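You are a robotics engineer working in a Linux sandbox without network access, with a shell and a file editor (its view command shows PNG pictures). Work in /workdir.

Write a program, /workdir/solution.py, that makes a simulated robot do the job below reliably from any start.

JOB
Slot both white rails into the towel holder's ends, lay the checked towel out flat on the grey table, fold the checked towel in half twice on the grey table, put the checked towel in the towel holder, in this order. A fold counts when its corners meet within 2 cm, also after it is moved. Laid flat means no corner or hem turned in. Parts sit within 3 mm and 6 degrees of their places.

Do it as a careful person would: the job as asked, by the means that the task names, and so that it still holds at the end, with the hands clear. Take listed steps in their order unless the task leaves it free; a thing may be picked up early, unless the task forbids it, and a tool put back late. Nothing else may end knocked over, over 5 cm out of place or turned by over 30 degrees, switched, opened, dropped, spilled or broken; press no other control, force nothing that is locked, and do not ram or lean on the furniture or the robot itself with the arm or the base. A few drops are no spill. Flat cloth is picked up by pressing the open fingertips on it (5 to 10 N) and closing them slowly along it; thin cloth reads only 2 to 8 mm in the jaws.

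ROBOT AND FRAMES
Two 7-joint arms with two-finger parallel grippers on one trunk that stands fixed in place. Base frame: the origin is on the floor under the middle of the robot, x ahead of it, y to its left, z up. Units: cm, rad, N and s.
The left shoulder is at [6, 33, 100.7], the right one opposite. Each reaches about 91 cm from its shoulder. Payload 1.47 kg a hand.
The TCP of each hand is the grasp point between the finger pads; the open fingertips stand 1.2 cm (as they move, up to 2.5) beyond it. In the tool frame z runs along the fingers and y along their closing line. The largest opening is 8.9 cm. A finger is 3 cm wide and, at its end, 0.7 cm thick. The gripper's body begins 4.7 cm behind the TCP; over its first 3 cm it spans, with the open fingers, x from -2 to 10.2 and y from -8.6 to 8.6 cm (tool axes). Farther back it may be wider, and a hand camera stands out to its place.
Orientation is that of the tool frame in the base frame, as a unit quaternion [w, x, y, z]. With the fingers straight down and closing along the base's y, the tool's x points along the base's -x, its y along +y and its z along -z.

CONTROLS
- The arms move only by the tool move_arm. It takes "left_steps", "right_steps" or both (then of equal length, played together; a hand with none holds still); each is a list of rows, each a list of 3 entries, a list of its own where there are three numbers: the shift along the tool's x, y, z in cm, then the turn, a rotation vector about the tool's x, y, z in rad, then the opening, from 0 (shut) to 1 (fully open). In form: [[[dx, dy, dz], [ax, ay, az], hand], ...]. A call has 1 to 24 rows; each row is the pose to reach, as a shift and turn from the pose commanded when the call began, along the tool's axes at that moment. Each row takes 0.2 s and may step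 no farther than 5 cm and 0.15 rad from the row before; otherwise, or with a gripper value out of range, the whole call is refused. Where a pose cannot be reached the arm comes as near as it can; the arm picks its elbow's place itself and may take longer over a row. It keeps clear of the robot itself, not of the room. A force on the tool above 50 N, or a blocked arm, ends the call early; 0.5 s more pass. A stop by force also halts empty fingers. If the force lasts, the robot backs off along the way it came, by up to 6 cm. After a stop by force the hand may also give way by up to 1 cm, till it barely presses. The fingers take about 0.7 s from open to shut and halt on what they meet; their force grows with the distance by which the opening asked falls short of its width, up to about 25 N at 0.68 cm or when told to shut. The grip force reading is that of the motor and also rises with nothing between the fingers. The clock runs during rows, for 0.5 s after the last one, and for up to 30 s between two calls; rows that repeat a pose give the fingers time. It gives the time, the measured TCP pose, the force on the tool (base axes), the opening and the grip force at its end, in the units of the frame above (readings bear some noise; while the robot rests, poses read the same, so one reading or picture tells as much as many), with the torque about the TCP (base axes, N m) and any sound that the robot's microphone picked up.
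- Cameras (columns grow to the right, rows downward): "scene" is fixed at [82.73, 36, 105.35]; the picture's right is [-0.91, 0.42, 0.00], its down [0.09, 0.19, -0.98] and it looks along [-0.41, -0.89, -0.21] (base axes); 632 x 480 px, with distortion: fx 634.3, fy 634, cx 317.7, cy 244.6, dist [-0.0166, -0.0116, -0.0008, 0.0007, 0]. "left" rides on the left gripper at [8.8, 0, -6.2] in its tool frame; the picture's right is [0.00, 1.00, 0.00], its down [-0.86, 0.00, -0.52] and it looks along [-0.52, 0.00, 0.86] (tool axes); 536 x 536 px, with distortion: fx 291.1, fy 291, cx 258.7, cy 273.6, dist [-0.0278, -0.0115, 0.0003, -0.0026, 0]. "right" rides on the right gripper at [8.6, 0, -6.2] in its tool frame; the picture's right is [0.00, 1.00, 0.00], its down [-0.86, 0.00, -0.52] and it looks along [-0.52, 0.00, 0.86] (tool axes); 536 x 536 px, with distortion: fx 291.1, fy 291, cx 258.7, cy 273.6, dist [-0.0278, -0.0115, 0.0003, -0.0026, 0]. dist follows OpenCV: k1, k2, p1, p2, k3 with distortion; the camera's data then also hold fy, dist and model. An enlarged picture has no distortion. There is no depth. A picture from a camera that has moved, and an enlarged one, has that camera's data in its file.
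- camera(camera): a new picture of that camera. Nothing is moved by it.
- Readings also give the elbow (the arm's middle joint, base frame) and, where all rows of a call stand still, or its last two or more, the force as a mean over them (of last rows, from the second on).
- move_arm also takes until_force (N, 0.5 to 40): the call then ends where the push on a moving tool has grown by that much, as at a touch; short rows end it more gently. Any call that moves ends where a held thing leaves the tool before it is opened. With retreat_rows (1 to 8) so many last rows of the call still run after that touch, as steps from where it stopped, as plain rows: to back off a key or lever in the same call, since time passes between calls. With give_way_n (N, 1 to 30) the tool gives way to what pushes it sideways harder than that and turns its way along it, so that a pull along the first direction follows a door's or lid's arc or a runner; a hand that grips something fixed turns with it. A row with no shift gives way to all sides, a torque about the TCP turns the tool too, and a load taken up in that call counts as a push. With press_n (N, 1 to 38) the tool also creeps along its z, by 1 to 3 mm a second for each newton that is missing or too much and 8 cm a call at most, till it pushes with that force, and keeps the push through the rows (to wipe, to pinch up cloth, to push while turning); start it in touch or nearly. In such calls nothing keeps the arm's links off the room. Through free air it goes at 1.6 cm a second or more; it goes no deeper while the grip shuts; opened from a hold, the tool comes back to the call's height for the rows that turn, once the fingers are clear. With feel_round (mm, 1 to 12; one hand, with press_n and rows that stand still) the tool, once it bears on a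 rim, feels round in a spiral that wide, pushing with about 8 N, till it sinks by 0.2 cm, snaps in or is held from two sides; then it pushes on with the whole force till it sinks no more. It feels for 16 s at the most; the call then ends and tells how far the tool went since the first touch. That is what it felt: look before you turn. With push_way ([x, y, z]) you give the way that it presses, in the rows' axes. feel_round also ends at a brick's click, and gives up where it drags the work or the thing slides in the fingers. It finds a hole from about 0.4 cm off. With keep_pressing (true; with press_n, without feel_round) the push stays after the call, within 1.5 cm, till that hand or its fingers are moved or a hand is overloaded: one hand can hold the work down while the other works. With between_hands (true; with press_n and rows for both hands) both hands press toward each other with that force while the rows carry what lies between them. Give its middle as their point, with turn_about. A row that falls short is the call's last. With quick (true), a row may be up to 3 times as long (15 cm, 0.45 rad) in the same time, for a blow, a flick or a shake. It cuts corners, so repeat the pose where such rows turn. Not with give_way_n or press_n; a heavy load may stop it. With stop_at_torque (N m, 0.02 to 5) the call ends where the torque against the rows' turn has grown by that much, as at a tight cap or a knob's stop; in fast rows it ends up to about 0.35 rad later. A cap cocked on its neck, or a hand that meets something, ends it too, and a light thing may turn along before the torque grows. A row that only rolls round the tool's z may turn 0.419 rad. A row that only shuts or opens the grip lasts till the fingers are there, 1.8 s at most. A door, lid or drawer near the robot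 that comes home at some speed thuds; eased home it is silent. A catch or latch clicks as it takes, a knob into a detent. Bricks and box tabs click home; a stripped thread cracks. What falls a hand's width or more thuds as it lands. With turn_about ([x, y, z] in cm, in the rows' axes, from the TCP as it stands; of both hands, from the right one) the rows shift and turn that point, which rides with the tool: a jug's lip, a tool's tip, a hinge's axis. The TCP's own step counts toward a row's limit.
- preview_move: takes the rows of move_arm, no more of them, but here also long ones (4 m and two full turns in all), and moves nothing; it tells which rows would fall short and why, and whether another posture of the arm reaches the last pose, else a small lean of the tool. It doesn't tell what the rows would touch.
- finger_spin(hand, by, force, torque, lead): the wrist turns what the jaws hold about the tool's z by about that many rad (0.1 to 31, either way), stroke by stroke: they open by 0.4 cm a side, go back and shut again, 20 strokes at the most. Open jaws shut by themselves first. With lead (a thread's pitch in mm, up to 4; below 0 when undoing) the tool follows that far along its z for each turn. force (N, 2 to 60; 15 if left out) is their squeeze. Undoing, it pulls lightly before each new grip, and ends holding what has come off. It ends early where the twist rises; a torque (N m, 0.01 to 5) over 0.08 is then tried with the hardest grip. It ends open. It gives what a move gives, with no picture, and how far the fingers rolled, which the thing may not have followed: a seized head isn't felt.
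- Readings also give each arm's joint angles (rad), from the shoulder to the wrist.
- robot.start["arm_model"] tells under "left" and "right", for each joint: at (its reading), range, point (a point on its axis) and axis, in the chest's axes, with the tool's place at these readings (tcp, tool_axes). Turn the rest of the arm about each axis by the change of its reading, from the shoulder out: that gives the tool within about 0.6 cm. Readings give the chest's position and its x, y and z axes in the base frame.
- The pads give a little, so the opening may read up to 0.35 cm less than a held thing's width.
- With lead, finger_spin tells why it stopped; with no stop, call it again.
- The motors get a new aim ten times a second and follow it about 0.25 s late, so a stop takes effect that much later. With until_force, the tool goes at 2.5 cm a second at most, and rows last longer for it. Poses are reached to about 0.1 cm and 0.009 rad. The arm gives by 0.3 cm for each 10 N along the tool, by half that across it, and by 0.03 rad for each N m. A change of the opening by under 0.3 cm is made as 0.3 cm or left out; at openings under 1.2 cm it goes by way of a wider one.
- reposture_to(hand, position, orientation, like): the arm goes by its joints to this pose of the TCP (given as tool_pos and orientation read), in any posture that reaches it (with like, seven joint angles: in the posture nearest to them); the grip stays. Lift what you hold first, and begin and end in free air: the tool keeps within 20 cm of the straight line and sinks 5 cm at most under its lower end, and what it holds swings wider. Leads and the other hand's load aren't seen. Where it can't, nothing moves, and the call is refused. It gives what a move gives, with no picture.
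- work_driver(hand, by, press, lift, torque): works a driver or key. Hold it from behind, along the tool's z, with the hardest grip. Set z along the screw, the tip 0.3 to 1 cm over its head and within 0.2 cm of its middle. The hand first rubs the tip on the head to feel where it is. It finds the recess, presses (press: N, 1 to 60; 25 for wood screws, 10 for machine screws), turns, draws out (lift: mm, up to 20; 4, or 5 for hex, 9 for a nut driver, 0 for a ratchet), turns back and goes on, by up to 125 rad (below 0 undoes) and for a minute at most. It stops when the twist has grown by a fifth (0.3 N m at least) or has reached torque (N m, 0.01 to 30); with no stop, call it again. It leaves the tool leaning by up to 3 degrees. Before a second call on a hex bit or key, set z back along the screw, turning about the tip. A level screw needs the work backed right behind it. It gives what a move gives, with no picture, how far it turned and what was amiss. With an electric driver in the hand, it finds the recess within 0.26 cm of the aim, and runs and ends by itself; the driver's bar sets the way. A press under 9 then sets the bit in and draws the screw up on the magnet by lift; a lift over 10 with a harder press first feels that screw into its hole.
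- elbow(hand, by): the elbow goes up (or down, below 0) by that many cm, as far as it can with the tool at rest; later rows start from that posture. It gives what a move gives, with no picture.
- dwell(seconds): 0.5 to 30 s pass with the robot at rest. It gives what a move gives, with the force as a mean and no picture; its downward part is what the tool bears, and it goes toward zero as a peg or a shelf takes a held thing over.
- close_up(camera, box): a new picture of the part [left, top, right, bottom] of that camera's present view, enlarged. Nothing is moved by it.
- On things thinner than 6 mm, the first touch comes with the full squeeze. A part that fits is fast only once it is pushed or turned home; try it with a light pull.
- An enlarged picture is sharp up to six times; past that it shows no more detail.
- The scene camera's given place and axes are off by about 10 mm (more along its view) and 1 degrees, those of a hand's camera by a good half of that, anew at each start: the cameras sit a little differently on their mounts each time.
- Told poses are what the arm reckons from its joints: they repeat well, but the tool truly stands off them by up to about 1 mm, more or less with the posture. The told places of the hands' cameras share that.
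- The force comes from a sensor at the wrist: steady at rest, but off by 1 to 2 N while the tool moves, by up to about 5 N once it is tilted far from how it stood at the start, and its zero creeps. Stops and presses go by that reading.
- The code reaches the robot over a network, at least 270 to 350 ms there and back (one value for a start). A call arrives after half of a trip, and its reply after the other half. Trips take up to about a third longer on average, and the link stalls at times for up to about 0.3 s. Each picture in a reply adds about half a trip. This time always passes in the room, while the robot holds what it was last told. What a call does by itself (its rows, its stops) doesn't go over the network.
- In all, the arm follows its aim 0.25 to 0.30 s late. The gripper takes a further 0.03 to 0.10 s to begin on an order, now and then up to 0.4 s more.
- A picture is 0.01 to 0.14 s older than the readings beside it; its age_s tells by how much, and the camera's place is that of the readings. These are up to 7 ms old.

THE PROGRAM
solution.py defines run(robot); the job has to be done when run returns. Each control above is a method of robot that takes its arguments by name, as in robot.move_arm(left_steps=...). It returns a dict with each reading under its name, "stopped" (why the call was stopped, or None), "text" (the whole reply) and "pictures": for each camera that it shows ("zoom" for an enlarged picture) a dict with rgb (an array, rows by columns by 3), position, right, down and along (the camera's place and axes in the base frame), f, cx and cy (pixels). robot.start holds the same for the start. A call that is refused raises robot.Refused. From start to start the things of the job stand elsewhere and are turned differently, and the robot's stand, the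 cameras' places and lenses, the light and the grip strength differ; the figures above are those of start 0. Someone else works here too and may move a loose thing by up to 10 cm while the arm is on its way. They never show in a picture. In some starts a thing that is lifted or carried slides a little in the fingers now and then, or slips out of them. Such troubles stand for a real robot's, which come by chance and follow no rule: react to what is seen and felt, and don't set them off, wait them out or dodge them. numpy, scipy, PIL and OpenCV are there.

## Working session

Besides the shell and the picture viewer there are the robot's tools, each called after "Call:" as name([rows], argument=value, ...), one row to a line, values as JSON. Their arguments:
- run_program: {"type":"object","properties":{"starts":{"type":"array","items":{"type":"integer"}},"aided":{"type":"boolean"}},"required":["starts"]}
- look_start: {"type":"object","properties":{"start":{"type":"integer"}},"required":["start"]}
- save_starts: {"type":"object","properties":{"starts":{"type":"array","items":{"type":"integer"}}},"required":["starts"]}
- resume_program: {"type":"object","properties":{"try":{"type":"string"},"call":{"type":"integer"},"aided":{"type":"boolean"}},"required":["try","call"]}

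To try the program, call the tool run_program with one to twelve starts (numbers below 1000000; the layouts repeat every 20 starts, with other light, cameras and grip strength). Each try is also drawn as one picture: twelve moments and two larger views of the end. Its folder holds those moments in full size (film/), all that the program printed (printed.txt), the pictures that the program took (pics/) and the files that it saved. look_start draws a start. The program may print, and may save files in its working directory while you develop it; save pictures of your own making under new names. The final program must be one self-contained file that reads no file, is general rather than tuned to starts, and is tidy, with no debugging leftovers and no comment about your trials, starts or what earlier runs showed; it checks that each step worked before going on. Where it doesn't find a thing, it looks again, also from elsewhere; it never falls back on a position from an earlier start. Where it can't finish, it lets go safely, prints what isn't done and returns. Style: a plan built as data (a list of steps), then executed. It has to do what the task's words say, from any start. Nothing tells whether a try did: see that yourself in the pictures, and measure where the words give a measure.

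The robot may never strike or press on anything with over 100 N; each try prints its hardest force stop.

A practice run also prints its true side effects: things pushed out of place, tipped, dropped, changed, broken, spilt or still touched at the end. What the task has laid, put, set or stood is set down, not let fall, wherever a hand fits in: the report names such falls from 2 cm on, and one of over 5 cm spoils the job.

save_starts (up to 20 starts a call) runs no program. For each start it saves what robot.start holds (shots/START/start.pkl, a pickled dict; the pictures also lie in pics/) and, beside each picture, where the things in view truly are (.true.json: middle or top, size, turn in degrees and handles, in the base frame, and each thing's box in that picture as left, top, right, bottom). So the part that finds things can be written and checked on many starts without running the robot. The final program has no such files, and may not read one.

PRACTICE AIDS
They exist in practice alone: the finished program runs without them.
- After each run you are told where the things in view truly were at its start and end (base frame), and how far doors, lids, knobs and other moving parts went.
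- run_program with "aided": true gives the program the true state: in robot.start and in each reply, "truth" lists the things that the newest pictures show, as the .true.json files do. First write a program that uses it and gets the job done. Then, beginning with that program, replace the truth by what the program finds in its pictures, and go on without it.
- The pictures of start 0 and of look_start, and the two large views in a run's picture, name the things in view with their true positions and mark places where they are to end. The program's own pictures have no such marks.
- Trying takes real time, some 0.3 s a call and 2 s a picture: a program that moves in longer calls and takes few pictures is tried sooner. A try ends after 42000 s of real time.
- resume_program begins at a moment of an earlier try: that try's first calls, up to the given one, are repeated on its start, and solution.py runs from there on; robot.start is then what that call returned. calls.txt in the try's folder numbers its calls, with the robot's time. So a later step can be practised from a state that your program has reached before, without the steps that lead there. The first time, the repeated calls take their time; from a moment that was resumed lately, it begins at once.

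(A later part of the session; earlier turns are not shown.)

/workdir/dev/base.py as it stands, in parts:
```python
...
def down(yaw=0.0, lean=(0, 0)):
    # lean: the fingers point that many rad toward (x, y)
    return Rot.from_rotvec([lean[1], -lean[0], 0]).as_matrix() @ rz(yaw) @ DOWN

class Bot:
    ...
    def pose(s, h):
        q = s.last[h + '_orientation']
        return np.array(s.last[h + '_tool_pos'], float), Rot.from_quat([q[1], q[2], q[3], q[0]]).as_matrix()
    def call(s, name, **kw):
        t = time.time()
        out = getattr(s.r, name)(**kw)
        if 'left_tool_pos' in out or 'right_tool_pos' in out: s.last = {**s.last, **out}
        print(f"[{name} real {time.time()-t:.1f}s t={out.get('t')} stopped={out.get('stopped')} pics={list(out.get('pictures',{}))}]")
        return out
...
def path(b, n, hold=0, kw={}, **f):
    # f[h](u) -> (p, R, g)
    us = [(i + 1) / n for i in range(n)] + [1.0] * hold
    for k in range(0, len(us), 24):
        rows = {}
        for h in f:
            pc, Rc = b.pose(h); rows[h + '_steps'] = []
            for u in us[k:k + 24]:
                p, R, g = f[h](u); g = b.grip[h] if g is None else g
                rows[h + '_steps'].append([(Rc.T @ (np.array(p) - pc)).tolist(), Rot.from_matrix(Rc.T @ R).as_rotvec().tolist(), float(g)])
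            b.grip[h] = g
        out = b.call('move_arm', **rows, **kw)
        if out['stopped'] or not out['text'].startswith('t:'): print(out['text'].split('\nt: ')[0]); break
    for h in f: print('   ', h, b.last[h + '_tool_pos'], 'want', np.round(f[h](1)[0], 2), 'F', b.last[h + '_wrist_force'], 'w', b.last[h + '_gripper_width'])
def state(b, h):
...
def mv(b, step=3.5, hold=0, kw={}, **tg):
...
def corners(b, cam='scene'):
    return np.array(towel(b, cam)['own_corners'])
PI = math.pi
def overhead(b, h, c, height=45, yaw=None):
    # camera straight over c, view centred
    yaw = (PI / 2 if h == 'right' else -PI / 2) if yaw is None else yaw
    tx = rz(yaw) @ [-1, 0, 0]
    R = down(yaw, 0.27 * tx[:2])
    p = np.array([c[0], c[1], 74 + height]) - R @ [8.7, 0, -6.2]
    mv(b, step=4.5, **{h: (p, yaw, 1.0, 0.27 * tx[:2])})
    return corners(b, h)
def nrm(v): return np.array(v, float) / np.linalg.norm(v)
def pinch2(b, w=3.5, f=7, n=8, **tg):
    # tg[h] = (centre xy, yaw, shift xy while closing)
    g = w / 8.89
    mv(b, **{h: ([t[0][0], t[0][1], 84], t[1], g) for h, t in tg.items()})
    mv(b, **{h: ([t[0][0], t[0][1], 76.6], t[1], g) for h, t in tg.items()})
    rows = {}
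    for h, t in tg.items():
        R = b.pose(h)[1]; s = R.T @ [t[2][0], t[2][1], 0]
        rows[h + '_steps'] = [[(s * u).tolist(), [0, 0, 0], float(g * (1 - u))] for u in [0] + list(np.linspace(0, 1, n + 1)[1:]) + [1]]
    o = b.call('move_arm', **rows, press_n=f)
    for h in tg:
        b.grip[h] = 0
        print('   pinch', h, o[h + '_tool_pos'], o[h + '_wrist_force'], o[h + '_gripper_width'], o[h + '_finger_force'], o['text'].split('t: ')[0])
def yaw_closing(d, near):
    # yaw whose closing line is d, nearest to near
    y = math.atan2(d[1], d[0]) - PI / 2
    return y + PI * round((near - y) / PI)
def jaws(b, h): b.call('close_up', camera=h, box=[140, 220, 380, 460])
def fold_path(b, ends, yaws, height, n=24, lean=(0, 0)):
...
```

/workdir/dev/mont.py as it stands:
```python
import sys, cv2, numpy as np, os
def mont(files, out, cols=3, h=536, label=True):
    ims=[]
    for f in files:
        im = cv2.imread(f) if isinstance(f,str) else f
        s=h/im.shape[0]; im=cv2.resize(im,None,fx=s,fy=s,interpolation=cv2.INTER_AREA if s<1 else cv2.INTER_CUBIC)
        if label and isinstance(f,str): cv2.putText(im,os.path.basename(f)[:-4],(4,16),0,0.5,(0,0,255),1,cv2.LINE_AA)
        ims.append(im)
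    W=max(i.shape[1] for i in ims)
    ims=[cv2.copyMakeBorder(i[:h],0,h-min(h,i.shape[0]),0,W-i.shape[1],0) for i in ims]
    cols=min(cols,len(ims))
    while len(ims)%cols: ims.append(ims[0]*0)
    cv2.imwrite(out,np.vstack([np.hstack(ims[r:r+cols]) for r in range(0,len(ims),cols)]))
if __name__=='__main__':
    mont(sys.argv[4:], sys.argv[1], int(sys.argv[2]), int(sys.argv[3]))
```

Call:
resume_program(try="008_start4", call=90, aided=true)

```text
start 4: the program ran to its end; ended at 222 s after 24 calls; force stops 0; side effects: none; picture: runs/009_start4/film.png
truly, at the start (base frame, cm): towel holder middle [43.1, -46.6, 76.5], turned 74.0 degrees; white rail middle [42.1, -50.1, 76.9], turned 164.0 degrees; white rail middle [44.1, -43.1, 76.9], turned 164.0 degrees; checked towel middle [46.0, -5.1, 76.3], its own corners [[36.2, -6.8, 74.1], [42.9, -14.6, 74.9], [59.2, 3.3, 74.1], [40.2, -8.6, 78.7]], 18% lying open; grey table top [58.5, -18.0, 74.0], turned 90.0 degrees; towel holder top [43.1, -46.6, 74.8], turned 74.0 degrees; teal t-shirt middle [60.6, -76.8, 77.6], its own corners (two of the hem, then the upper outer ends) [[62.0, -85.0, 74.6], [60.2, -78.1, 74.5], [71.0, -72.1, 74.5], [53.2, -82.5, 74.5]], the middle of its top edge [63.1, -69.0, 75.0], 19% lying open
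truly, at the end (base frame, cm): towel holder middle [43.1, -46.6, 76.5], turned 74.0 degrees; white rail middle [42.1, -50.1, 76.9], turned 164.0 degrees; white rail middle [44.1, -43.1, 76.9], turned 164.0 degrees; checked towel middle [44.9, -1.8, 74.2], its own corners [[32.7, -19.2, 74.3], [29.5, 11.7, 74.3], [65.8, 17.4, 74.1], [68.9, -15.2, 74.1]], 88% lying open; grey table top [58.5, -18.0, 74.0], turned 90.0 degrees
 of: [5.585, -1.571]
right joints allow a turn about the tool's z of: [1.745, -4.712]
chest position: [0.01, -0.01, 100.7]
chest axes: [[1.0, 0.0, -0.0001], [0.0, 1.0, 0.0], [0.0001, 0.0, 1.0]]
stopped in row 3 (left hand): the held thing left the tool; the commanded pose is now the measured one
    right [64.59, -13.91, 80.57] want [ 32.99 -16.92  77.82] F [-0.2, 0.6, -1.0] w 0.24
    left [63.0, 15.83, 80.64] want [31.15 12.59 77.79] F [0.3, 0.0, 0.0] w 0.0
[camera real 1.5s t=None stopped=None pics=['scene']]
    TOWEL {'own_corners': [[32.7, -19.2, 74.3], [29.5, 11.7, 74.3], [65.9, 17.4, 74.1], [64.7, -14.4, 78.0]], 'lies_open': 0.86, 'top_z': 79.5}
[close_up real 1.9s t=None stopped=None pics=['zoom']]
[close_up real 2.1s t=None stopped=None pics=['zoom']]
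[move_arm real 4.0s t=210.0 stopped=None pics=[]]
    right [64.61, -13.87, 80.47] want [ 64.59 -13.91  80.57] F [0.1, 0.7, -0.4] w 2.64
    left [62.98, 15.84, 80.65] want [63.   15.83 80.64] F [0.2, 0.0, 0.1] w 2.68
[camera real 0.8s t=None stopped=None pics=['scene']]
    TOWEL {'own_corners': [[32.7, -19.2, 74.3], [29.5, 11.7, 74.3], [65.8, 17.4, 74.1], [68.9, -15.2, 74.1]], 'lies_open': 0.88, 'top_z': 75.9}
[close_up real 0.7s t=None stopped=None pics=['zoom']]
[close_up real 0.7s t=None stopped=None pics=['zoom']]
[move_arm real 1.0s t=213.1 stopped=None pics=[]]
    right [60.6, -14.33, 80.45] want [ 60.63 -14.26  80.47] F [-0.1, 0.3, -0.3] w 2.64
    left [58.96, 15.4, 80.7] want [59.   15.45 80.65] F [0.0, 0.1, 0.1] w 2.68
[camera real 0.8s t=None stopped=None pics=['scene']]
    TOWEL {'own_corners': [[32.7, -19.2, 74.3], [29.5, 11.7, 74.3], [65.8, 17.4, 74.1], [68.9, -15.2, 74.1]], 'lies_open': 0.88, 'top_z': 75.9}
[close_up real 0.7s t=None stopped=None pics=['zoom']]
[close_up real 0.7s t=None stopped=None pics=['zoom']]
[move_arm real 1.0s t=216.3 stopped=None pics=[]]
    right [60.61, -14.27, 92.5] want [ 60.6  -14.33  92.45] F [0.2, 0.4, -0.8] w 3.56
    left [58.93, 15.49, 92.64] want [58.96 15.4  92.7 ] F [0.1, 0.3, 0.0] w 3.6
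[move_arm real 1.7s t=219.3 stopped=None pics=[]]
    left [29.99, 29.92, 105.0] want [ 30.  30. 105.] F [0.1, -0.1, 0.2] w 3.6
[move_arm real 1.3s t=221.7 stopped=None pics=[]]
    right [37.89, 3.75, 100.61] want [ 38.     3.73 100.7 ] F [0.1, 0.4, -0.6] w 8.88
[camera real 0.7s t=None stopped=None pics=['right']]
    TOWEL {'own_corners': [[32.7, -19.2, 74.3], [29.5, 11.7, 74.3], [65.8, 17.4, 74.1], [68.9, -15.2, 74.1]], 'lies_open': 0.88, 'top_z': 75.9}
```

```bash
cd /workdir; python3 dev/mont.py tmp/m.png 5 330 $(ls runs/009_start4/pics/*.png | tail -13 | grep -v scene)
```

```text
(no output)
```

View /workdir/tmp/m.png

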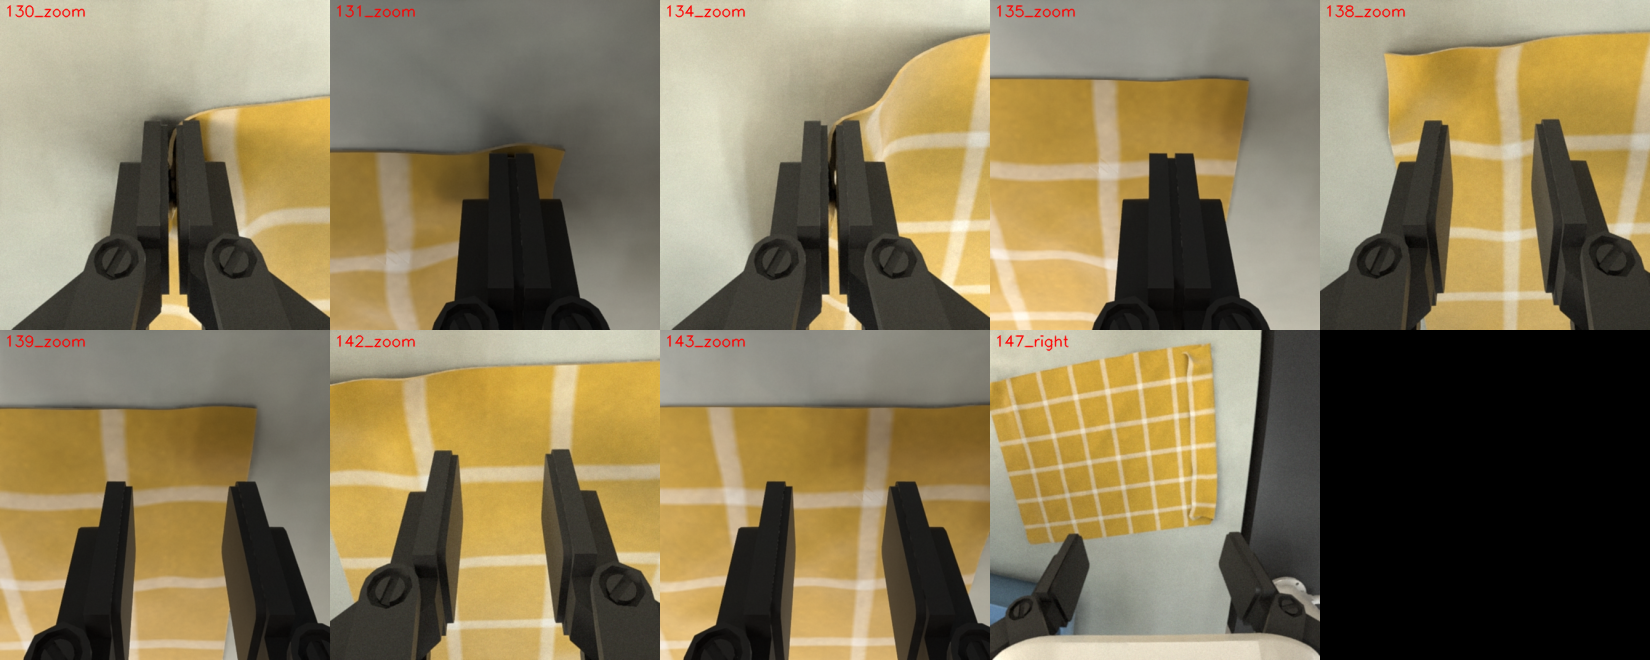

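```bash
cd /workdir && cat > dev/e6.py <<'EOF'
def run(robot):
    b = Bot(robot)
    C = corners(b, 'right')[:, :2]
    e = nrm(C[2] - C[3]); n = np.array([-e[1], e[0]])
    Y = dict(right=yaw_closing(n, PI / 2), left=yaw_closing(n, 1.5 * PI))
    mv(b, right=([55, -20, 95], Y['right'], 0.5), left=([52, 18, 95], Y['left'], 0.5))
    pinch2(b, w=4.0, right=(C[3] + 1.5 * e + 3.0 * n, Y['right'], 2 * n), left=(C[2] - 1.5 * e + 2.2 * n, Y['left'], 2 * n))
    corners(b); jaws(b, 'right'); jaws(b, 'left')
    P = {h: b.pose(h)[0] for h in Y}
    fold_path(b, {h: P[h] + np.append(n * 27, 1.5) for h in Y}, Y, 13)
    corners(b); jaws(b, 'right'); jaws(b, 'left')
    mv(b, hold=2, **{h: (b.pose(h)[0], Y[h], 0.3) for h in Y})
    corners(b); jaws(b, 'right'); jaws(b, 'left')
    mv(b, step=1, **{h: (b.pose(h)[0] + np.append(n * 5, -1), Y[h], 0.3) for h in Y})
    corners(b); jaws(b, 'right'); jaws(b, 'left')
    mv(b, **{h: (b.pose(h)[0] + [0, 0, 12], Y[h], 0.4) for h in Y})
    mv(b, left=([30, 30, 105], None, 0.4))
    C = overhead(b, 'right', [38, -3], 35)[:, :2]
EOF
cat dev/base.py dev/e6.py > solution.py
cat > dev/last.sh <<'EOF'
#!/bin/bash
# usage: last.sh N cols height [exclude]
d=$(ls -d /workdir/runs/*/ | tail -1)
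python3 /workdir/dev/mont.py /workdir/tmp/m.png $2 $3 $(ls $d/pics/*.png | grep -v -E "${4:-zzzz}" | tail -$1); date
EOF
chmod +x dev/last.sh
sed -i 's/^        print(f"\[{name} real.*$/        if out.get("stopped"): print("STOP", out["stopped"])/; s/if out\[.stopped.\] or not out\[.text.\].startswith(.t:.): print(.*; break/if out["stopped"] or "short" in out["text"]: print(out["text"].split("\\n")[-1]); break/' dev/base.py; grep -n -E "STOP|short" dev/base.py; cat dev/base.py dev/e6.py > solution.py
```

```text
22:        if out.get("stopped"): print("STOP", out["stopped"])
83:        if out["stopped"] or "short" in out["text"]: print(out["text"].split("\n")[-1]); break
```

Call:
resume_program(try="008_start4", call=90, aided=true)

```text
start 4: the program ran to its end; ended at 221 s after 24 calls; force stops 0; side effects: none; picture: runs/010_start4/film.png
truly, at the start (base frame, cm): towel holder middle [43.1, -46.6, 76.5], turned 74.0 degrees; white rail middle [42.1, -50.1, 76.9], turned 164.0 degrees; white rail middle [44.1, -43.1, 76.9], turned 164.0 degrees; checked towel middle [46.0, -5.1, 76.3], its own corners [[36.2, -6.8, 74.1], [42.9, -14.6, 74.9], [59.2, 3.3, 74.1], [40.2, -8.6, 78.7]], 18% lying open; grey table top [58.5, -18.0, 74.0], turned 90.0 degrees; towel holder top [43.1, -46.6, 74.8], turned 74.0 degrees; teal t-shirt middle [60.6, -76.8, 77.6], its own corners (two of the hem, then the upper outer ends) [[62.0, -85.0, 74.6], [60.2, -78.1, 74.5], [71.0, -72.1, 74.5], [53.2, -82.5, 74.5]], the middle of its top edge [63.1, -69.0, 75.0], 19% lying open
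truly, at the end (base frame, cm): towel holder middle [43.1, -46.6, 76.5], turned 74.0 degrees; white rail middle [42.1, -50.1, 76.9], turned 164.0 degrees; white rail middle [44.1, -43.1, 76.9], turned 164.0 degrees; checked towel middle [32.5, -2.8, 74.3], its own corners [[28.9, -19.3, 74.3], [25.2, 11.0, 74.3], [30.4, 14.5, 75.1], [31.0, -16.4, 74.4]], 46% lying open; grey table top [58.5, -18.0, 74.0], turned 90.0 degrees
    TOWEL {'own_corners': [[30.8, -19.0, 74.3], [27.8, 11.6, 74.3], [63.7, 17.4, 74.1], [66.9, -15.2, 74.1]], 'lies_open': 0.88, 'top_z': 75.9}
    right [54.91, -19.87, 94.92] want [ 55. -20.  95.] F [0.1, 0.2, -0.4] w 4.48
    left [51.97, 18.01, 95.08] want [52. 18. 95.] F [0.1, 0.1, 0.2] w 4.48
    right [63.84, -14.1, 84.11] want [ 63.77 -14.    84.  ] F [0.1, 0.4, -0.4] w 3.96
    left [61.64, 15.72, 84.07] want [61.66 15.69 84.  ] F [0.3, 0.1, 0.0] w 4.0
    right [63.78, -14.03, 76.6] want [ 63.77 -14.    76.6 ] F [0.1, 0.9, 2.5] w 3.96
    left [61.71, 15.69, 76.58] want [61.66 15.69 76.6 ] F [0.6, -0.4, 2.6] w 4.0
   pinch right [62.03, -14.05, 76.65] [1.6, 1.0, 6.6] 0.32 4.9 
   pinch left [59.98, 15.49, 76.66] [1.9, -0.1, 6.7] 0.6 4.0 
    TOWEL {'own_corners': [[31.2, -19.0, 74.3], [28.1, 11.7, 74.3], [60.1, 16.5, 74.2], [63.7, -15.7, 74.1]], 'lies_open': 0.82, 'top_z': 75.9}
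    right [34.93, -16.71, 77.82] want [ 35.16 -16.69  78.15] F [-0.1, 0.8, -0.3] w 0.28
    left [32.8, 12.94, 77.71] want [33.11 12.85 78.16] F [0.3, 0.0, 0.1] w 0.24
    TOWEL {'own_corners': [[31.1, -19.0, 74.3], [28.0, 11.7, 74.3], [32.7, 14.3, 75.1], [34.8, -17.2, 74.4]], 'lies_open': 0.47, 'top_z': 76.9}
    right [34.91, -16.68, 77.84] want [ 34.93 -16.71  77.82] F [0.1, 0.5, -0.3] w 2.68
    left [32.88, 12.96, 77.66] want [32.8  12.94 77.71] F [0.2, 0.1, 0.1] w 2.64
    TOWEL {'own_corners': [[31.1, -19.0, 74.3], [28.0, 11.7, 74.3], [34.1, 15.0, 74.8], [33.9, -16.2, 74.3]], 'lies_open': 0.47, 'top_z': 76.9}
    right [30.0, -17.12, 76.91] want [ 29.93 -17.17  76.84] F [1.0, 0.3, 1.9] w 2.72
    left [27.96, 12.42, 76.9] want [27.9  12.47 76.66] F [1.1, 0.2, 4.0] w 2.64
    TOWEL {'own_corners': [[29.0, -18.8, 74.2], [25.2, 10.9, 74.3], [29.6, 14.5, 74.2], [30.6, -16.2, 74.2]], 'lies_open': 0.46, 'top_z': 76.1}
    right [30.04, -17.1, 88.84] want [ 30.   -17.12  88.91] F [0.0, 0.4, -0.3] w 3.52
    left [27.89, 12.43, 88.73] want [27.96 12.42 88.9 ] F [0.1, 0.1, 0.3] w 3.56
    left [30.03, 30.01, 104.92] want [ 30.  30. 105.] F [0.3, 0.0, 0.1] w 3.56
    right [37.97, 3.63, 100.73] want [ 38.     3.73 100.7 ] F [0.2, 0.1, -0.5] w 8.88
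    TOWEL {'own_corners': [[28.9, -19.3, 74.3], [25.2, 11.0, 74.3], [30.4, 14.5, 75.1], [31.0, -16.4, 74.4]], 'lies_open': 0.46, 'top_z': 76.0}
```

```bash
cd /workdir; dev/last.sh 9 5 330 scene
```

```text
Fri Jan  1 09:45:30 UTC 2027
```

View /workdir/tmp/m.png

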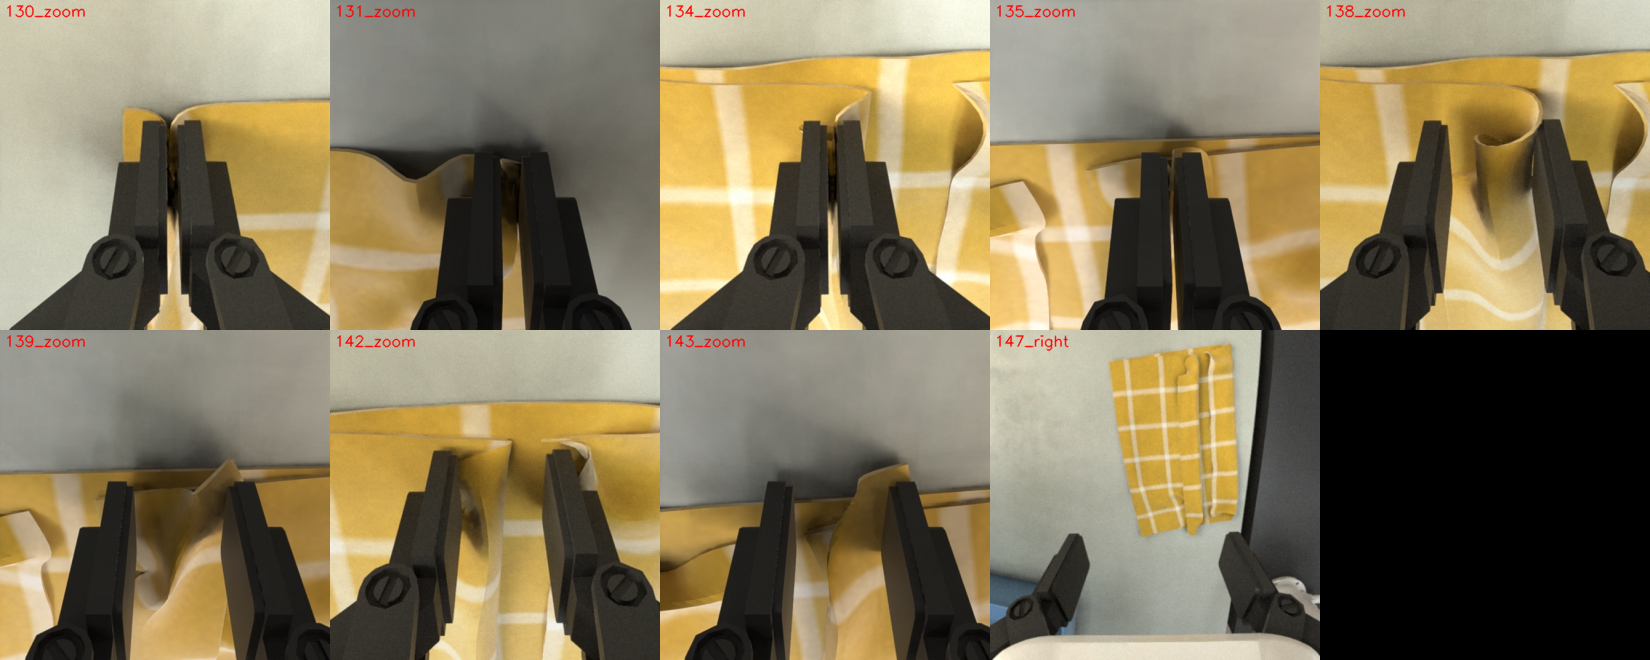

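```bash
cd /workdir
python3 - <<'EOF'
s=open('dev/base.py').read()
s=s.replace("[1:]) + [1]]","[1:]) + [1, 1, 1]]")
s=s.replace("    for h in f: print('   ', h, b.last","    for h in f:\n      if np.linalg.norm(f[h](1)[0] - np.array(b.last[h + '_tool_pos'])) > 0.5 or np.linalg.norm(b.last[h + '_wrist_force']) > 2.5: print('   ', h, b.last")
open('dev/base.py','w').write(s)
EOF
cat > dev/e7.py <<'EOF'
def run(robot):
    b = Bot(robot)
    C = corners(b, 'right')[:, :2]
    e = nrm(C[2] - C[3]); n = np.array([-e[1], e[0]])
    y = yaw_closing(e, PI)
    mv(b, right=([55, -20, 95], y, 0.4), left=([52, 18, 95], y, 0.4))
    pinch2(b, w=4.2, right=(C[3] + 3.0 * e + 1.4 * n, y, 2.1 * e), left=(C[2] - 3.0 * e + 1.4 * n, y, -2.1 * e))
    d = np.linalg.norm(b.pose('left')[0] - b.pose('right')[0]) / 2
    def both(x, z, g=0, dd=0, **k): mv(b, right=([x, -3 - d - dd, z], PI, g), left=([x, -3 + d + dd, z], PI, g), **k)
    both(55, 95); both(35, 122); both(24, 122, hold=3)
    corners(b)
    both(24, 119); both(65, 79, step=2.5); both(68, 77.2, step=1)
    corners(b)
    both(68, 77.2, 0.47, 2.1, step=0.5, hold=1)
    both(68, 90, 0.47, 2.1)
    mv(b, left=([30, 30, 105], None, 0.4))
    C = overhead(b, 'right', [47, -3])[:, :2]
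    # fold along the long axis
    A, B = (C[0] + C[1]) / 2, (C[2] + C[3]) / 2
    u = nrm(B - A); v = np.array([-u[1], u[0]])
    Y = dict(left=yaw_closing(v, 2 * PI), right=yaw_closing(v, PI))
    mv(b, right=([60, -10, 95], Y['right'], 0.6), left=([27, 5, 95], Y['left'], 0.6))
    pinch2(b, w=5, right=(B - 1.6 * u, Y['right'], 0 * u), left=(A + 1.6 * u, Y['left'], 0 * u))
    P = {h: b.pose(h)[0] for h in Y}
    def off(s, z, g=0, **k): mv(b, **{h: ([*(P[h][:2] + s * v), z], Y[h], g) for h in Y}, **k)
    off(0, 94, step=2.5); off(-8, 94, hold=3); corners(b)
    off(-8, 91.5); off(5, 79, step=1.5); off(9, 77.5, step=1); corners(b)
    off(9, 77.5, 0.3, hold=2); off(9, 90, 0.3)
    mv(b, left=([30, 30, 105], None, 0.4))
    C = overhead(b, 'right', [47, -3])[:, :2]
EOF
cat dev/base.py dev/e7.py > solution.py
```

```text
(no output)
```

Call:
resume_program(try="008_start4", call=90, aided=true)

```text
start 4: the program ran to its end; ended at 262 s after 34 calls; force stops 0; side effects: none; picture: runs/011_start4/film.png
truly, at the start (base frame, cm): towel holder middle [43.1, -46.6, 76.5], turned 74.0 degrees; white rail middle [42.1, -50.1, 76.9], turned 164.0 degrees; white rail middle [44.1, -43.1, 76.9], turned 164.0 degrees; checked towel middle [46.0, -5.1, 76.3], its own corners [[36.2, -6.8, 74.1], [42.9, -14.6, 74.9], [59.2, 3.3, 74.1], [40.2, -8.6, 78.7]], 18% lying open; grey table top [58.5, -18.0, 74.0], turned 90.0 degrees; towel holder top [43.1, -46.6, 74.8], turned 74.0 degrees; teal t-shirt middle [60.6, -76.8, 77.6], its own corners (two of the hem, then the upper outer ends) [[62.0, -85.0, 74.6], [60.2, -78.1, 74.5], [71.0, -72.1, 74.5], [53.2, -82.5, 74.5]], the middle of its top edge [63.1, -69.0, 75.0], 19% lying open
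truly, at the end (base frame, cm): towel holder middle [43.1, -46.6, 76.5], turned 74.0 degrees; white rail middle [42.1, -50.1, 76.9], turned 164.0 degrees; white rail middle [44.1, -43.1, 76.9], turned 164.0 degrees; checked towel middle [46.1, -3.6, 74.2], its own corners [[23.1, -20.8, 74.6], [22.7, 12.4, 74.5], [69.3, 12.9, 74.1], [69.6, -19.0, 74.1]], 97% lying open; grey table top [58.5, -18.0, 74.0], turned 90.0 degrees
    TOWEL {'own_corners': [[30.8, -19.0, 74.3], [27.8, 11.6, 74.3], [63.7, 17.4, 74.1], [66.9, -15.2, 74.1]], 'lies_open': 0.88, 'top_z': 75.9}
   pinch right [65.14, -10.34, 76.63] [0.3, -1.2, 6.9] 0.4 3.1 
   pinch left [62.94, 12.26, 76.64] [0.8, 1.7, 6.8] 0.24 28.2 
    TOWEL {'own_corners': [[21.8, -19.2, 78.4], [22.9, 12.4, 77.9], [25.7, 9.0, 118.0], [25.9, -15.1, 118.1]], 'lies_open': 0.12, 'top_z': 121.1}
    TOWEL {'own_corners': [[23.1, -20.8, 74.6], [22.7, 12.4, 74.5], [69.6, 9.9, 74.1], [69.7, -15.9, 74.1]], 'lies_open': 0.93, 'top_z': 76.3}
    TOWEL {'own_corners': [[23.1, -20.8, 74.6], [22.7, 12.4, 74.5], [69.3, 12.9, 74.1], [69.6, -19.0, 74.1]], 'lies_open': 0.97, 'top_z': 75.3}
chest axes: [[1.0, 0.0, 0.0], [0.0, 1.0, 0.0], [0.0, 0.0, 1.0]]
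    right [67.88, -3.13, 81.6] want [67.85 -3.09 76.6 ] F [0.1, 0.2, -0.9] w 5.0
    left [24.52, -4.21, 82.99] want [24.5  -4.16 76.6 ] F [0.1, 0.2, 0.1] w 4.96
   pinch right [67.86, -3.15, 79.02] [0.1, 0.4, -0.5] 0.0 22.6 
   pinch left [24.47, -4.22, 80.65] [0.2, 0.2, 0.1] 0.0 20.4 
chest axes: [[1.0, 0.0, 0.0], [0.0, 1.0, 0.0], [0.0, 0.0, 1.0]]
    left [24.55, -4.23, 82.45] want [24.47 -4.22 94.  ] F [0.2, 0.2, 0.0] w 0.0
    right [67.87, -3.23, 81.48] want [67.86 -3.15 94.  ] F [0.2, 0.2, -0.4] w 0.0
chest axes: [[1.0, 0.0, 0.0], [0.0, 1.0, 0.0], [0.0, 0.0, 1.0]]
    left [24.51, -4.68, 83.08] want [ 24.67 -12.22  94.  ] F [0.4, 0.2, 0.0] w 0.0
    right [67.88, -4.8, 83.97] want [ 68.06 -11.15  94.  ] F [0.1, 0.3, -0.5] w 0.0
    TOWEL {'own_corners': [[23.1, -20.8, 74.6], [22.7, 12.4, 74.5], [69.3, 12.9, 74.1], [69.6, -19.0, 74.1]], 'lies_open': 0.97, 'top_z': 75.3}
chest axes: [[1.0, 0.0, 0.0], [0.0, 1.0, 0.0], [0.0, 0.0, 1.0]]
    left [24.49, -5.43, 83.97] want [ 24.67 -12.22  91.5 ] F [0.2, 0.0, 0.1] w 0.0
    right [67.92, -6.34, 85.85] want [ 68.06 -11.15  91.5 ] F [0.2, 0.2, -0.5] w 0.0
    TOWEL {'own_corners': [[23.1, -20.8, 74.6], [22.7, 12.4, 74.5], [69.3, 12.9, 74.1], [69.6, -19.0, 74.1]], 'lies_open': 0.97, 'top_z': 75.3}
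    TOWEL {'own_corners': [[23.1, -20.8, 74.6], [22.7, 12.4, 74.5], [69.3, 12.9, 74.1], [69.6, -19.0, 74.1]], 'lies_open': 0.97, 'top_z': 75.3}
```

```bash
cd /workdir; dev/last.sh 6 3 400
```

```text
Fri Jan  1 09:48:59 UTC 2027
```

View /workdir/tmp/m.png

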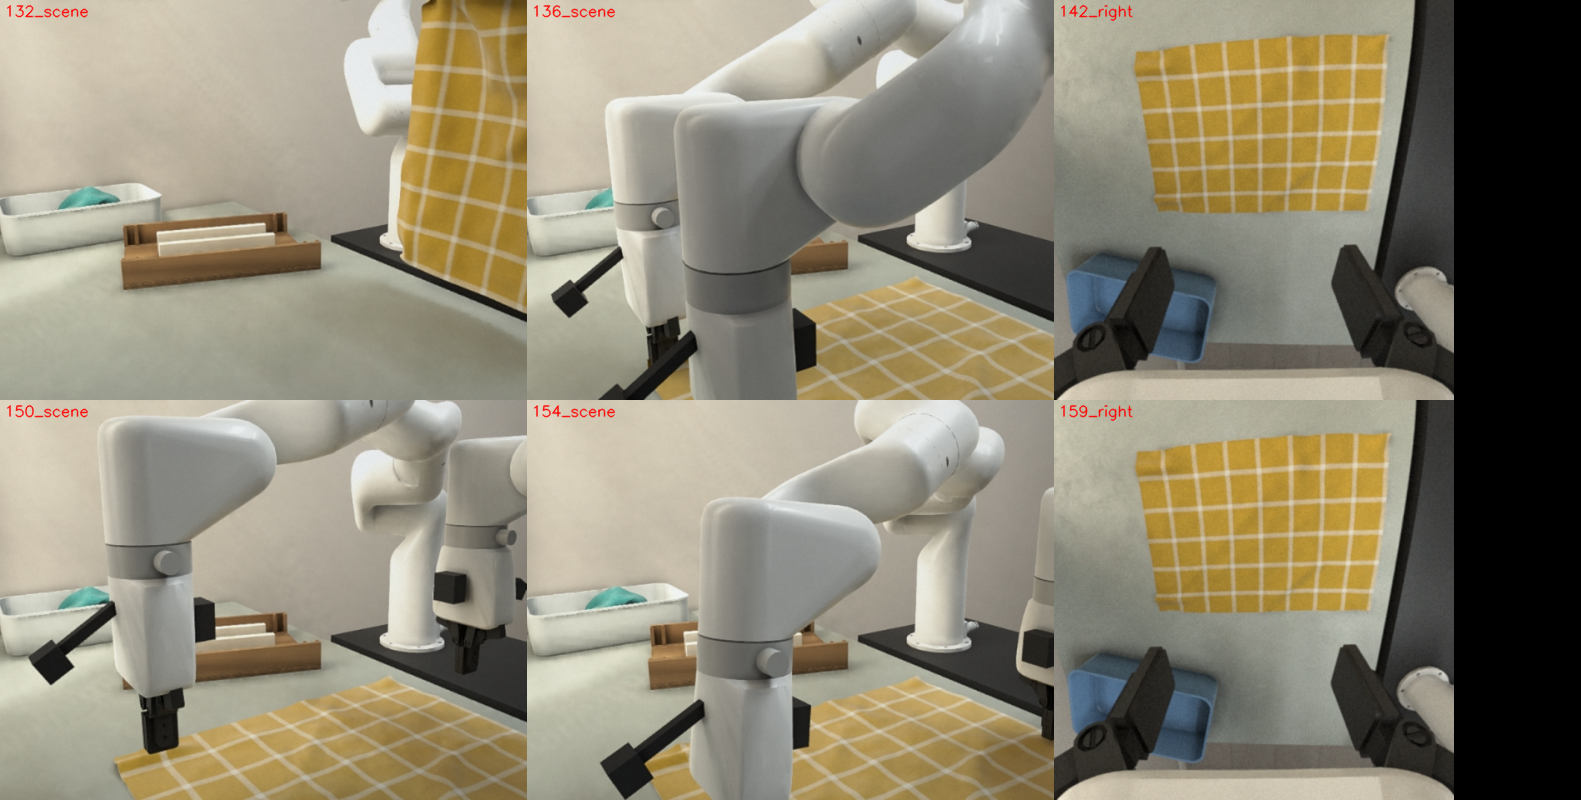

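```bash
cd /workdir && tail -22 runs/011_start4/calls.txt | head -8; python3 - <<'EOF'
s=open('dev/base.py').read()
s=s.replace('''print(out["text"].split("\\n")[-1]); break''','''print([l for l in out["text"].split("\\n") if "short" in l or "stop" in l]); break''')
open('dev/base.py','w').write(s)
EOF
cat > dev/e7.py <<'EOF'
def run(robot):
    b = Bot(robot)
    C = corners(b, 'right')[:, :2]
    A, B = (C[0] + C[1]) / 2, (C[2] + C[3]) / 2
    u = nrm(B - A); v = np.array([-u[1], u[0]])
    Y = dict(left=yaw_closing(v, PI), right=yaw_closing(v, PI))
    mv(b, right=([60, -10, 95], Y['right'], 0.6), left=([27, 5, 95], Y['left'], 0.6))
    pc, Rc = b.pose('left')
    for x, yaw in ((24.5, 2 * PI), (28, 2 * PI), (20, PI), (16, PI), (22, 1.5 * PI)):
        rv = Rc.T @ [0, 0, yaw - Y['left']]
        o = b.call('preview_move', left_steps=[[(Rc.T @ ([x, -4, 90] - pc)).tolist(), rv.tolist(), 0.6], [(Rc.T @ ([x, -4, 76.6] - pc)).tolist(), rv.tolist(), 0.6]]); print(x, yaw, {k: v for k, v in o.items() if k != 'truth'})
    pinch2(b, w=5, right=(B - 1.6 * u, Y['right'], 0 * u), left=(A + 1.6 * u, Y['left'], 0 * u))
    P = {h: b.pose(h)[0] for h in Y}
    def off(s, z, g=0, **k): mv(b, **{h: ([*(P[h][:2] + s * v), z], Y[h], g) for h in Y}, **k)
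    off(0, 94, step=2.5); off(-8, 94, hold=3); corners(b)
    off(-8, 91.5); off(5, 79, step=1.5); off(9, 77.5, step=1); corners(b)
    off(9, 77.5, 0.3, hold=2); off(9, 90, 0.3)
    mv(b, left=([30, 30, 105], None, 0.4))
    C = overhead(b, 'right', [47, -3])[:, :2]
EOF
cat dev/base.py dev/e7.py > solution.py; grep -n camera runs/011_start4/calls.txt | tail -5
```

```text
103 214.6 s camera
104 216.9 s move_arm
105 219.3 s move_arm
106 223.8 s move_arm
107 227.1 s move_arm
108 227.4 s camera
109 233.3 s move_arm
110 236.5 s move_arm
103:103 214.6 s camera
108:108 227.4 s camera
115:115 244.7 s camera
119:119 252.2 s camera
124:124 262.1 s camera
```

Call:
resume_program(try="011_start4", call=108, aided=true)

```text
start 4: the program ran to its end; ended at 266 s after 22 calls; force stops 0; side effects: none; picture: runs/012_start4/film.png
truly, at the start (base frame, cm): towel holder middle [43.1, -46.6, 76.5], turned 74.0 degrees; white rail middle [42.1, -50.1, 76.9], turned 164.0 degrees; white rail middle [44.1, -43.1, 76.9], turned 164.0 degrees; checked towel middle [46.0, -5.1, 76.3], its own corners [[36.2, -6.8, 74.1], [42.9, -14.6, 74.9], [59.2, 3.3, 74.1], [40.2, -8.6, 78.7]], 18% lying open; grey table top [58.5, -18.0, 74.0], turned 90.0 degrees; towel holder top [43.1, -46.6, 74.8], turned 74.0 degrees; teal t-shirt middle [60.6, -76.8, 77.6], its own corners (two of the hem, then the upper outer ends) [[62.0, -85.0, 74.6], [60.2, -78.1, 74.5], [71.0, -72.1, 74.5], [53.2, -82.5, 74.5]], the middle of its top edge [63.1, -69.0, 75.0], 19% lying open
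truly, at the end (base frame, cm): towel holder middle [43.1, -46.6, 76.5], turned 74.0 degrees; white rail middle [42.1, -50.1, 76.9], turned 164.0 degrees; white rail middle [44.1, -43.1, 76.9], turned 164.0 degrees; checked towel middle [46.5, 0.5, 74.5], its own corners [[23.0, -10.1, 74.7], [24.6, 8.8, 74.7], [70.6, 4.7, 74.1], [70.0, -8.7, 74.1]], 51% lying open; grey table top [58.5, -18.0, 74.0], turned 90.0 degrees
robot's body; short by 1.4 cm and 0.419 rad; another posture of the arm reaches the last pose)", 'left hand would fall short': "row 1, 2 (row 1: the arm would meet the robot's body; short by 1.4 cm and 0.419 rad; another posture of the arm reaches the last pose)", 'pictures': {}}
28 6.283185307179586 {'stopped': None, 'text': "left hand would fall short: row 1, 2 (row 1: the arm would meet the robot's body; short by 1.2 cm and 0.367 rad; another posture of the arm reaches the last pose)", 'left hand would fall short': "row 1, 2 (row 1: the arm would meet the robot's body; short by 1.2 cm and 0.367 rad; another posture of the arm reaches the last pose)", 'pictures': {}}
20 3.141592653589793 {'stopped': None, 'text': 'every row is in reach', 'every row is in reach': '', 'pictures': {}}
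16 3.141592653589793 {'stopped': None, 'text': 'every row is in reach', 'every row is in reach': '', 'pictures': {}}
22 4.71238898038469 {'stopped': None, 'text': 'every row is in reach', 'every row is in reach': '', 'pictures': {}}
   pinch right [68.05, -2.98, 76.61] [-0.1, 0.3, 7.5] 0.24 25.6 
   pinch left [24.51, -4.33, 76.61] [0.1, 1.3, 7.4] 0.24 27.4 
['left hand out of reach, approached as far as the arm can: row 2 (row 2: the arm would meet the other arm; short by 1.6 cm and 0.0 rad)']
    left [24.42, -4.25, 79.76] want [24.51 -4.33 94.  ] F [0.3, 0.2, -0.1] w 0.24
    right [67.89, -3.1, 80.9] want [68.05 -2.98 94.  ] F [0.0, 0.0, -0.8] w 0.24
['left hand out of reach, approached as far as the arm can: row 1 (row 1: the arm would meet the other arm; short by 2.3 cm and 0.0 rad)']
    left [24.47, -4.68, 80.59] want [ 24.71 -12.33  94.  ] F [0.4, 0.2, 0.0] w 0.24
    right [67.95, -4.66, 83.58] want [ 68.25 -10.98  94.  ] F [0.1, 0.5, -0.5] w 0.24
    TOWEL {'own_corners': [[23.3, -18.0, 74.7], [23.8, 8.5, 74.5], [70.8, 6.2, 74.1], [70.2, -16.3, 74.2]], 'lies_open': 0.74, 'top_z': 82.6}
['left hand out of reach, approached as far as the arm can: row 1 (row 1: the arm would meet the other arm; short by 1.5 cm and 0.0 rad)']
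    left [24.48, -5.71, 82.16] want [ 24.71 -12.33  91.5 ] F [0.2, 0.3, 0.0] w 0.24
    right [68.03, -6.25, 85.59] want [ 68.25 -10.98  91.5 ] F [0.1, 0.3, -0.7] w 0.24
    TOWEL {'own_corners': [[22.9, -10.1, 74.6], [24.6, 8.8, 74.6], [70.6, 4.7, 74.1], [70.1, -8.6, 74.1]], 'lies_open': 0.51, 'top_z': 76.7}
    TOWEL {'own_corners': [[23.0, -10.1, 74.7], [24.6, 8.8, 74.7], [70.6, 4.7, 74.1], [70.0, -8.7, 74.1]], 'lies_open': 0.51, 'top_z': 76.1}
```

```bash
cd /workdir; dev/last.sh 3 3 400
```

```text
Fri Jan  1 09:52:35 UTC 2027
```

View /workdir/tmp/m.png

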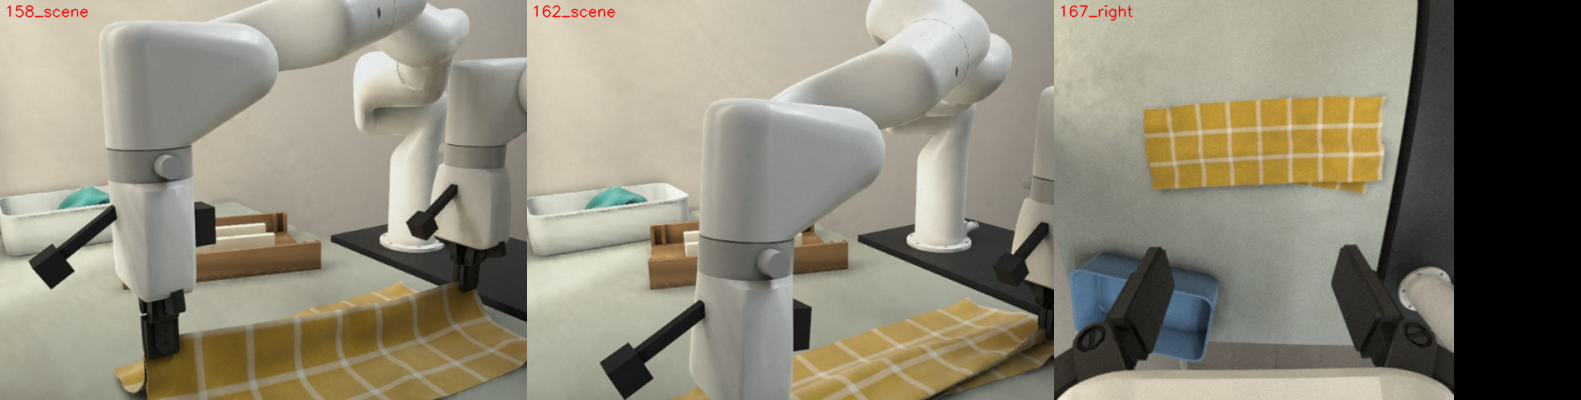

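```bash
cd /workdir
cat >> dev/base.py <<'EOF'
def u2(a): return np.array([math.cos(a), math.sin(a)])
def carry(b, c, ang, half, z, g=0, **k):
    # hands at c +- half along ang (left hand at +), cameras outward, closing across
    mv(b, left=([*(c + half * u2(ang)), z], ang + PI, g), right=([*(c - half * u2(ang)), z], ang, g), **k)
def crease_fold(b, A, B, drop, c_end, ang_end, way, w=5, inset=1.7, f=7):
    # A: right end of the crease, B: left end
    e = nrm(B - A); ang = math.atan2(e[1], e[0]); half = np.linalg.norm(B - A) / 2 - inset; c = (A + B) / 2
    carry(b, c, ang, half, 90, w / 8.89)
    pinch2(b, w=w, f=f, right=(c - half * e, ang, 0 * e), left=(c + half * e, ang + PI, 0 * e))
    top = 76.5 + drop - w / 2
    carry(b, c, ang, half, top + 2.5, step=2.5)
    d = way * u2(ang_end - PI / 2); L = drop - w / 2
    carry(b, c_end - (L + 3) * d, ang_end, half, top + 2.5, step=2, hold=4); corners(b)
    carry(b, c_end - (L + 2) * d, ang_end, half, top, step=1.5)
    carry(b, c_end - 4 * d, ang_end, half, 78.5, step=1.5); carry(b, c_end, ang_end, half, 77.5, step=1); corners(b)
    carry(b, c_end, ang_end, half, 77.5, 0.3, hold=2); carry(b, c_end, ang_end, half, 90, 0.3)
EOF
cat > dev/e7.py <<'EOF'
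def run(robot):
    b = Bot(robot)
    C = corners(b, 'right')[:, :2]
    mv(b, right=([46, -20, 100], PI / 2, 0.6))
    crease_fold(b, (C[0] + C[3]) / 2, (C[1] + C[2]) / 2, 23.2, np.array([37, -11.]), PI * 0.72, -1)
    mv(b, left=([30, 30, 105], None, 0.4))
    C = overhead(b, 'right', [45, -3], 35)[:, :2]
    A, B = (C[0] + C[3]) / 2, (C[1] + C[2]) / 2
    e = nrm(B - A); n = np.array([e[1], -e[0]]); m = (A + B) / 2
    mv(b, right=([38, -20, 100], PI / 2, 0.6))
    crease_fold(b, m - 23 * n, m, 16.6, np.array([38, -8.]), PI * 0.5, -1)
    mv(b, left=([30, 30, 105], None, 0.4))
    C = overhead(b, 'right', [45, -8], 30)[:, :2]
EOF
cat dev/base.py dev/e7.py > solution.py
```

```text
(no output)
```

Call:
resume_program(try="011_start4", call=108, aided=true)

```text
start 4: the program ran to its end; ended at 334 s after 38 calls; force stops 2, the hardest at 62 N; side effects: none; picture: runs/013_start4/film.png
truly, at the start (base frame, cm): towel holder middle [43.1, -46.6, 76.5], turned 74.0 degrees; white rail middle [42.1, -50.1, 76.9], turned 164.0 degrees; white rail middle [44.1, -43.1, 76.9], turned 164.0 degrees; checked towel middle [46.0, -5.1, 76.3], its own corners [[36.2, -6.8, 74.1], [42.9, -14.6, 74.9], [59.2, 3.3, 74.1], [40.2, -8.6, 78.7]], 18% lying open; grey table top [58.5, -18.0, 74.0], turned 90.0 degrees; towel holder top [43.1, -46.6, 74.8], turned 74.0 degrees; teal t-shirt middle [60.6, -76.8, 77.6], its own corners (two of the hem, then the upper outer ends) [[62.0, -85.0, 74.6], [60.2, -78.1, 74.5], [71.0, -72.1, 74.5], [53.2, -82.5, 74.5]], the middle of its top edge [63.1, -69.0, 75.0], 19% lying open
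truly, at the end (base frame, cm): towel holder middle [43.1, -46.6, 76.5], turned 74.0 degrees; white rail middle [42.1, -50.1, 76.9], turned 164.0 degrees; white rail middle [44.1, -43.1, 76.9], turned 164.0 degrees; checked towel middle [42.3, -18.5, 75.3], its own corners [[56.2, -17.0, 74.7], [46.4, -19.3, 74.5], [46.6, -27.4, 74.3], [52.7, -31.9, 74.6]], 26% lying open; grey table top [58.5, -18.0, 74.0], turned 90.0 degrees
t [51.37, -20.07, 79.95] want [ 49.37 -19.68  78.5 ] F [0.2, 0.4, -0.5] w 0.0
    TOWEL {'own_corners': [[43.5, -10.3, 78.3], [47.1, 8.2, 75.5], [46.9, 9.4, 74.3], [50.3, -9.6, 78.6]], 'lies_open': 0.24, 'top_z': 79.1}
    TOWEL {'own_corners': [[43.4, -10.2, 78.3], [45.8, 12.9, 77.3], [46.9, 9.6, 74.5], [50.3, -9.5, 78.6]], 'lies_open': 0.27, 'top_z': 79.1}
   pinch right [25.45, 0.34, 76.75] [1.3, -0.5, 7.2] 0.56 3.4 
   pinch left [44.93, 0.48, 76.77] [-0.1, -0.5, 6.8] 0.68 6.6 
STOP stopped in row 23 (left hand): the force on the tool passed its limit at 58 N (the readings are from after the stop) (hand on the other arm); the commanded pose is now the measured one
['stops so far: 1, the hardest at 58 N', 'stopped in row 23 (left hand): the force on the tool passed its limit at 58 N (the readings are from after the stop) (hand on the other arm); the commanded pose is now the measured one']
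    left [51.9, -0.14, 92.95] want [55.1  1.8 93.1] F [0.8, -2.2, -2.4] w 0.24
    right [40.76, -7.6, 92.71] want [ 55.1 -17.8  93.1] F [-0.5, 2.1, -1.3] w 0.32
    TOWEL {'own_corners': [[50.8, -5.2, 75.0], [46.3, 2.1, 83.1], [49.5, 2.9, 84.7], [54.7, 2.7, 77.8]], 'lies_open': 0.1, 'top_z': 94.1}
STOP stopped in row 6 (left hand): the force on the tool passed its limit at 62 N (the readings are from after the stop) (hand on the other arm); the commanded pose is now the measured one
['stops so far: 2, the hardest at 62 N', 'stopped in row 6 (left hand): the force on the tool passed its limit at 62 N (the readings are from after the stop) (hand on the other arm); the commanded pose is now the measured one']
    left [52.66, -1.3, 92.02] want [54.1  1.8 90.6] F [-0.3, -0.9, -0.9] w 0.24
    right [41.55, -7.9, 91.28] want [ 54.1 -17.8  90.6] F [0.2, 1.1, -3.1] w 0.32
STOP stopped in row 14 (left hand): the held thing left the tool; the commanded pose is now the measured one
['stops so far: 2, the hardest at 62 N', 'stopped in row 14 (left hand): the held thing left the tool; the commanded pose is now the measured one']
    right [38.18, -17.82, 77.75] want [ 38.  -17.8  77.5] F [1.9, 0.3, 4.5] w 0.28
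    TOWEL {'own_corners': [[56.1, -16.9, 74.6], [47.2, -18.2, 75.9], [47.0, -26.7, 74.7], [52.9, -31.7, 74.5]], 'lies_open': 0.24, 'top_z': 79.5}
    right [37.85, -17.72, 77.39] want [ 38.  -17.8  77.5] F [0.1, 0.7, 2.4] w 2.68
    TOWEL {'own_corners': [[56.2, -17.0, 74.7], [46.4, -19.3, 74.5], [46.6, -27.4, 74.3], [52.7, -31.9, 74.6]], 'lies_open': 0.26, 'top_z': 80.3}
```

```bash
cd /workdir; dev/last.sh 6 3 400
```

```text
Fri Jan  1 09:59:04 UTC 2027
```

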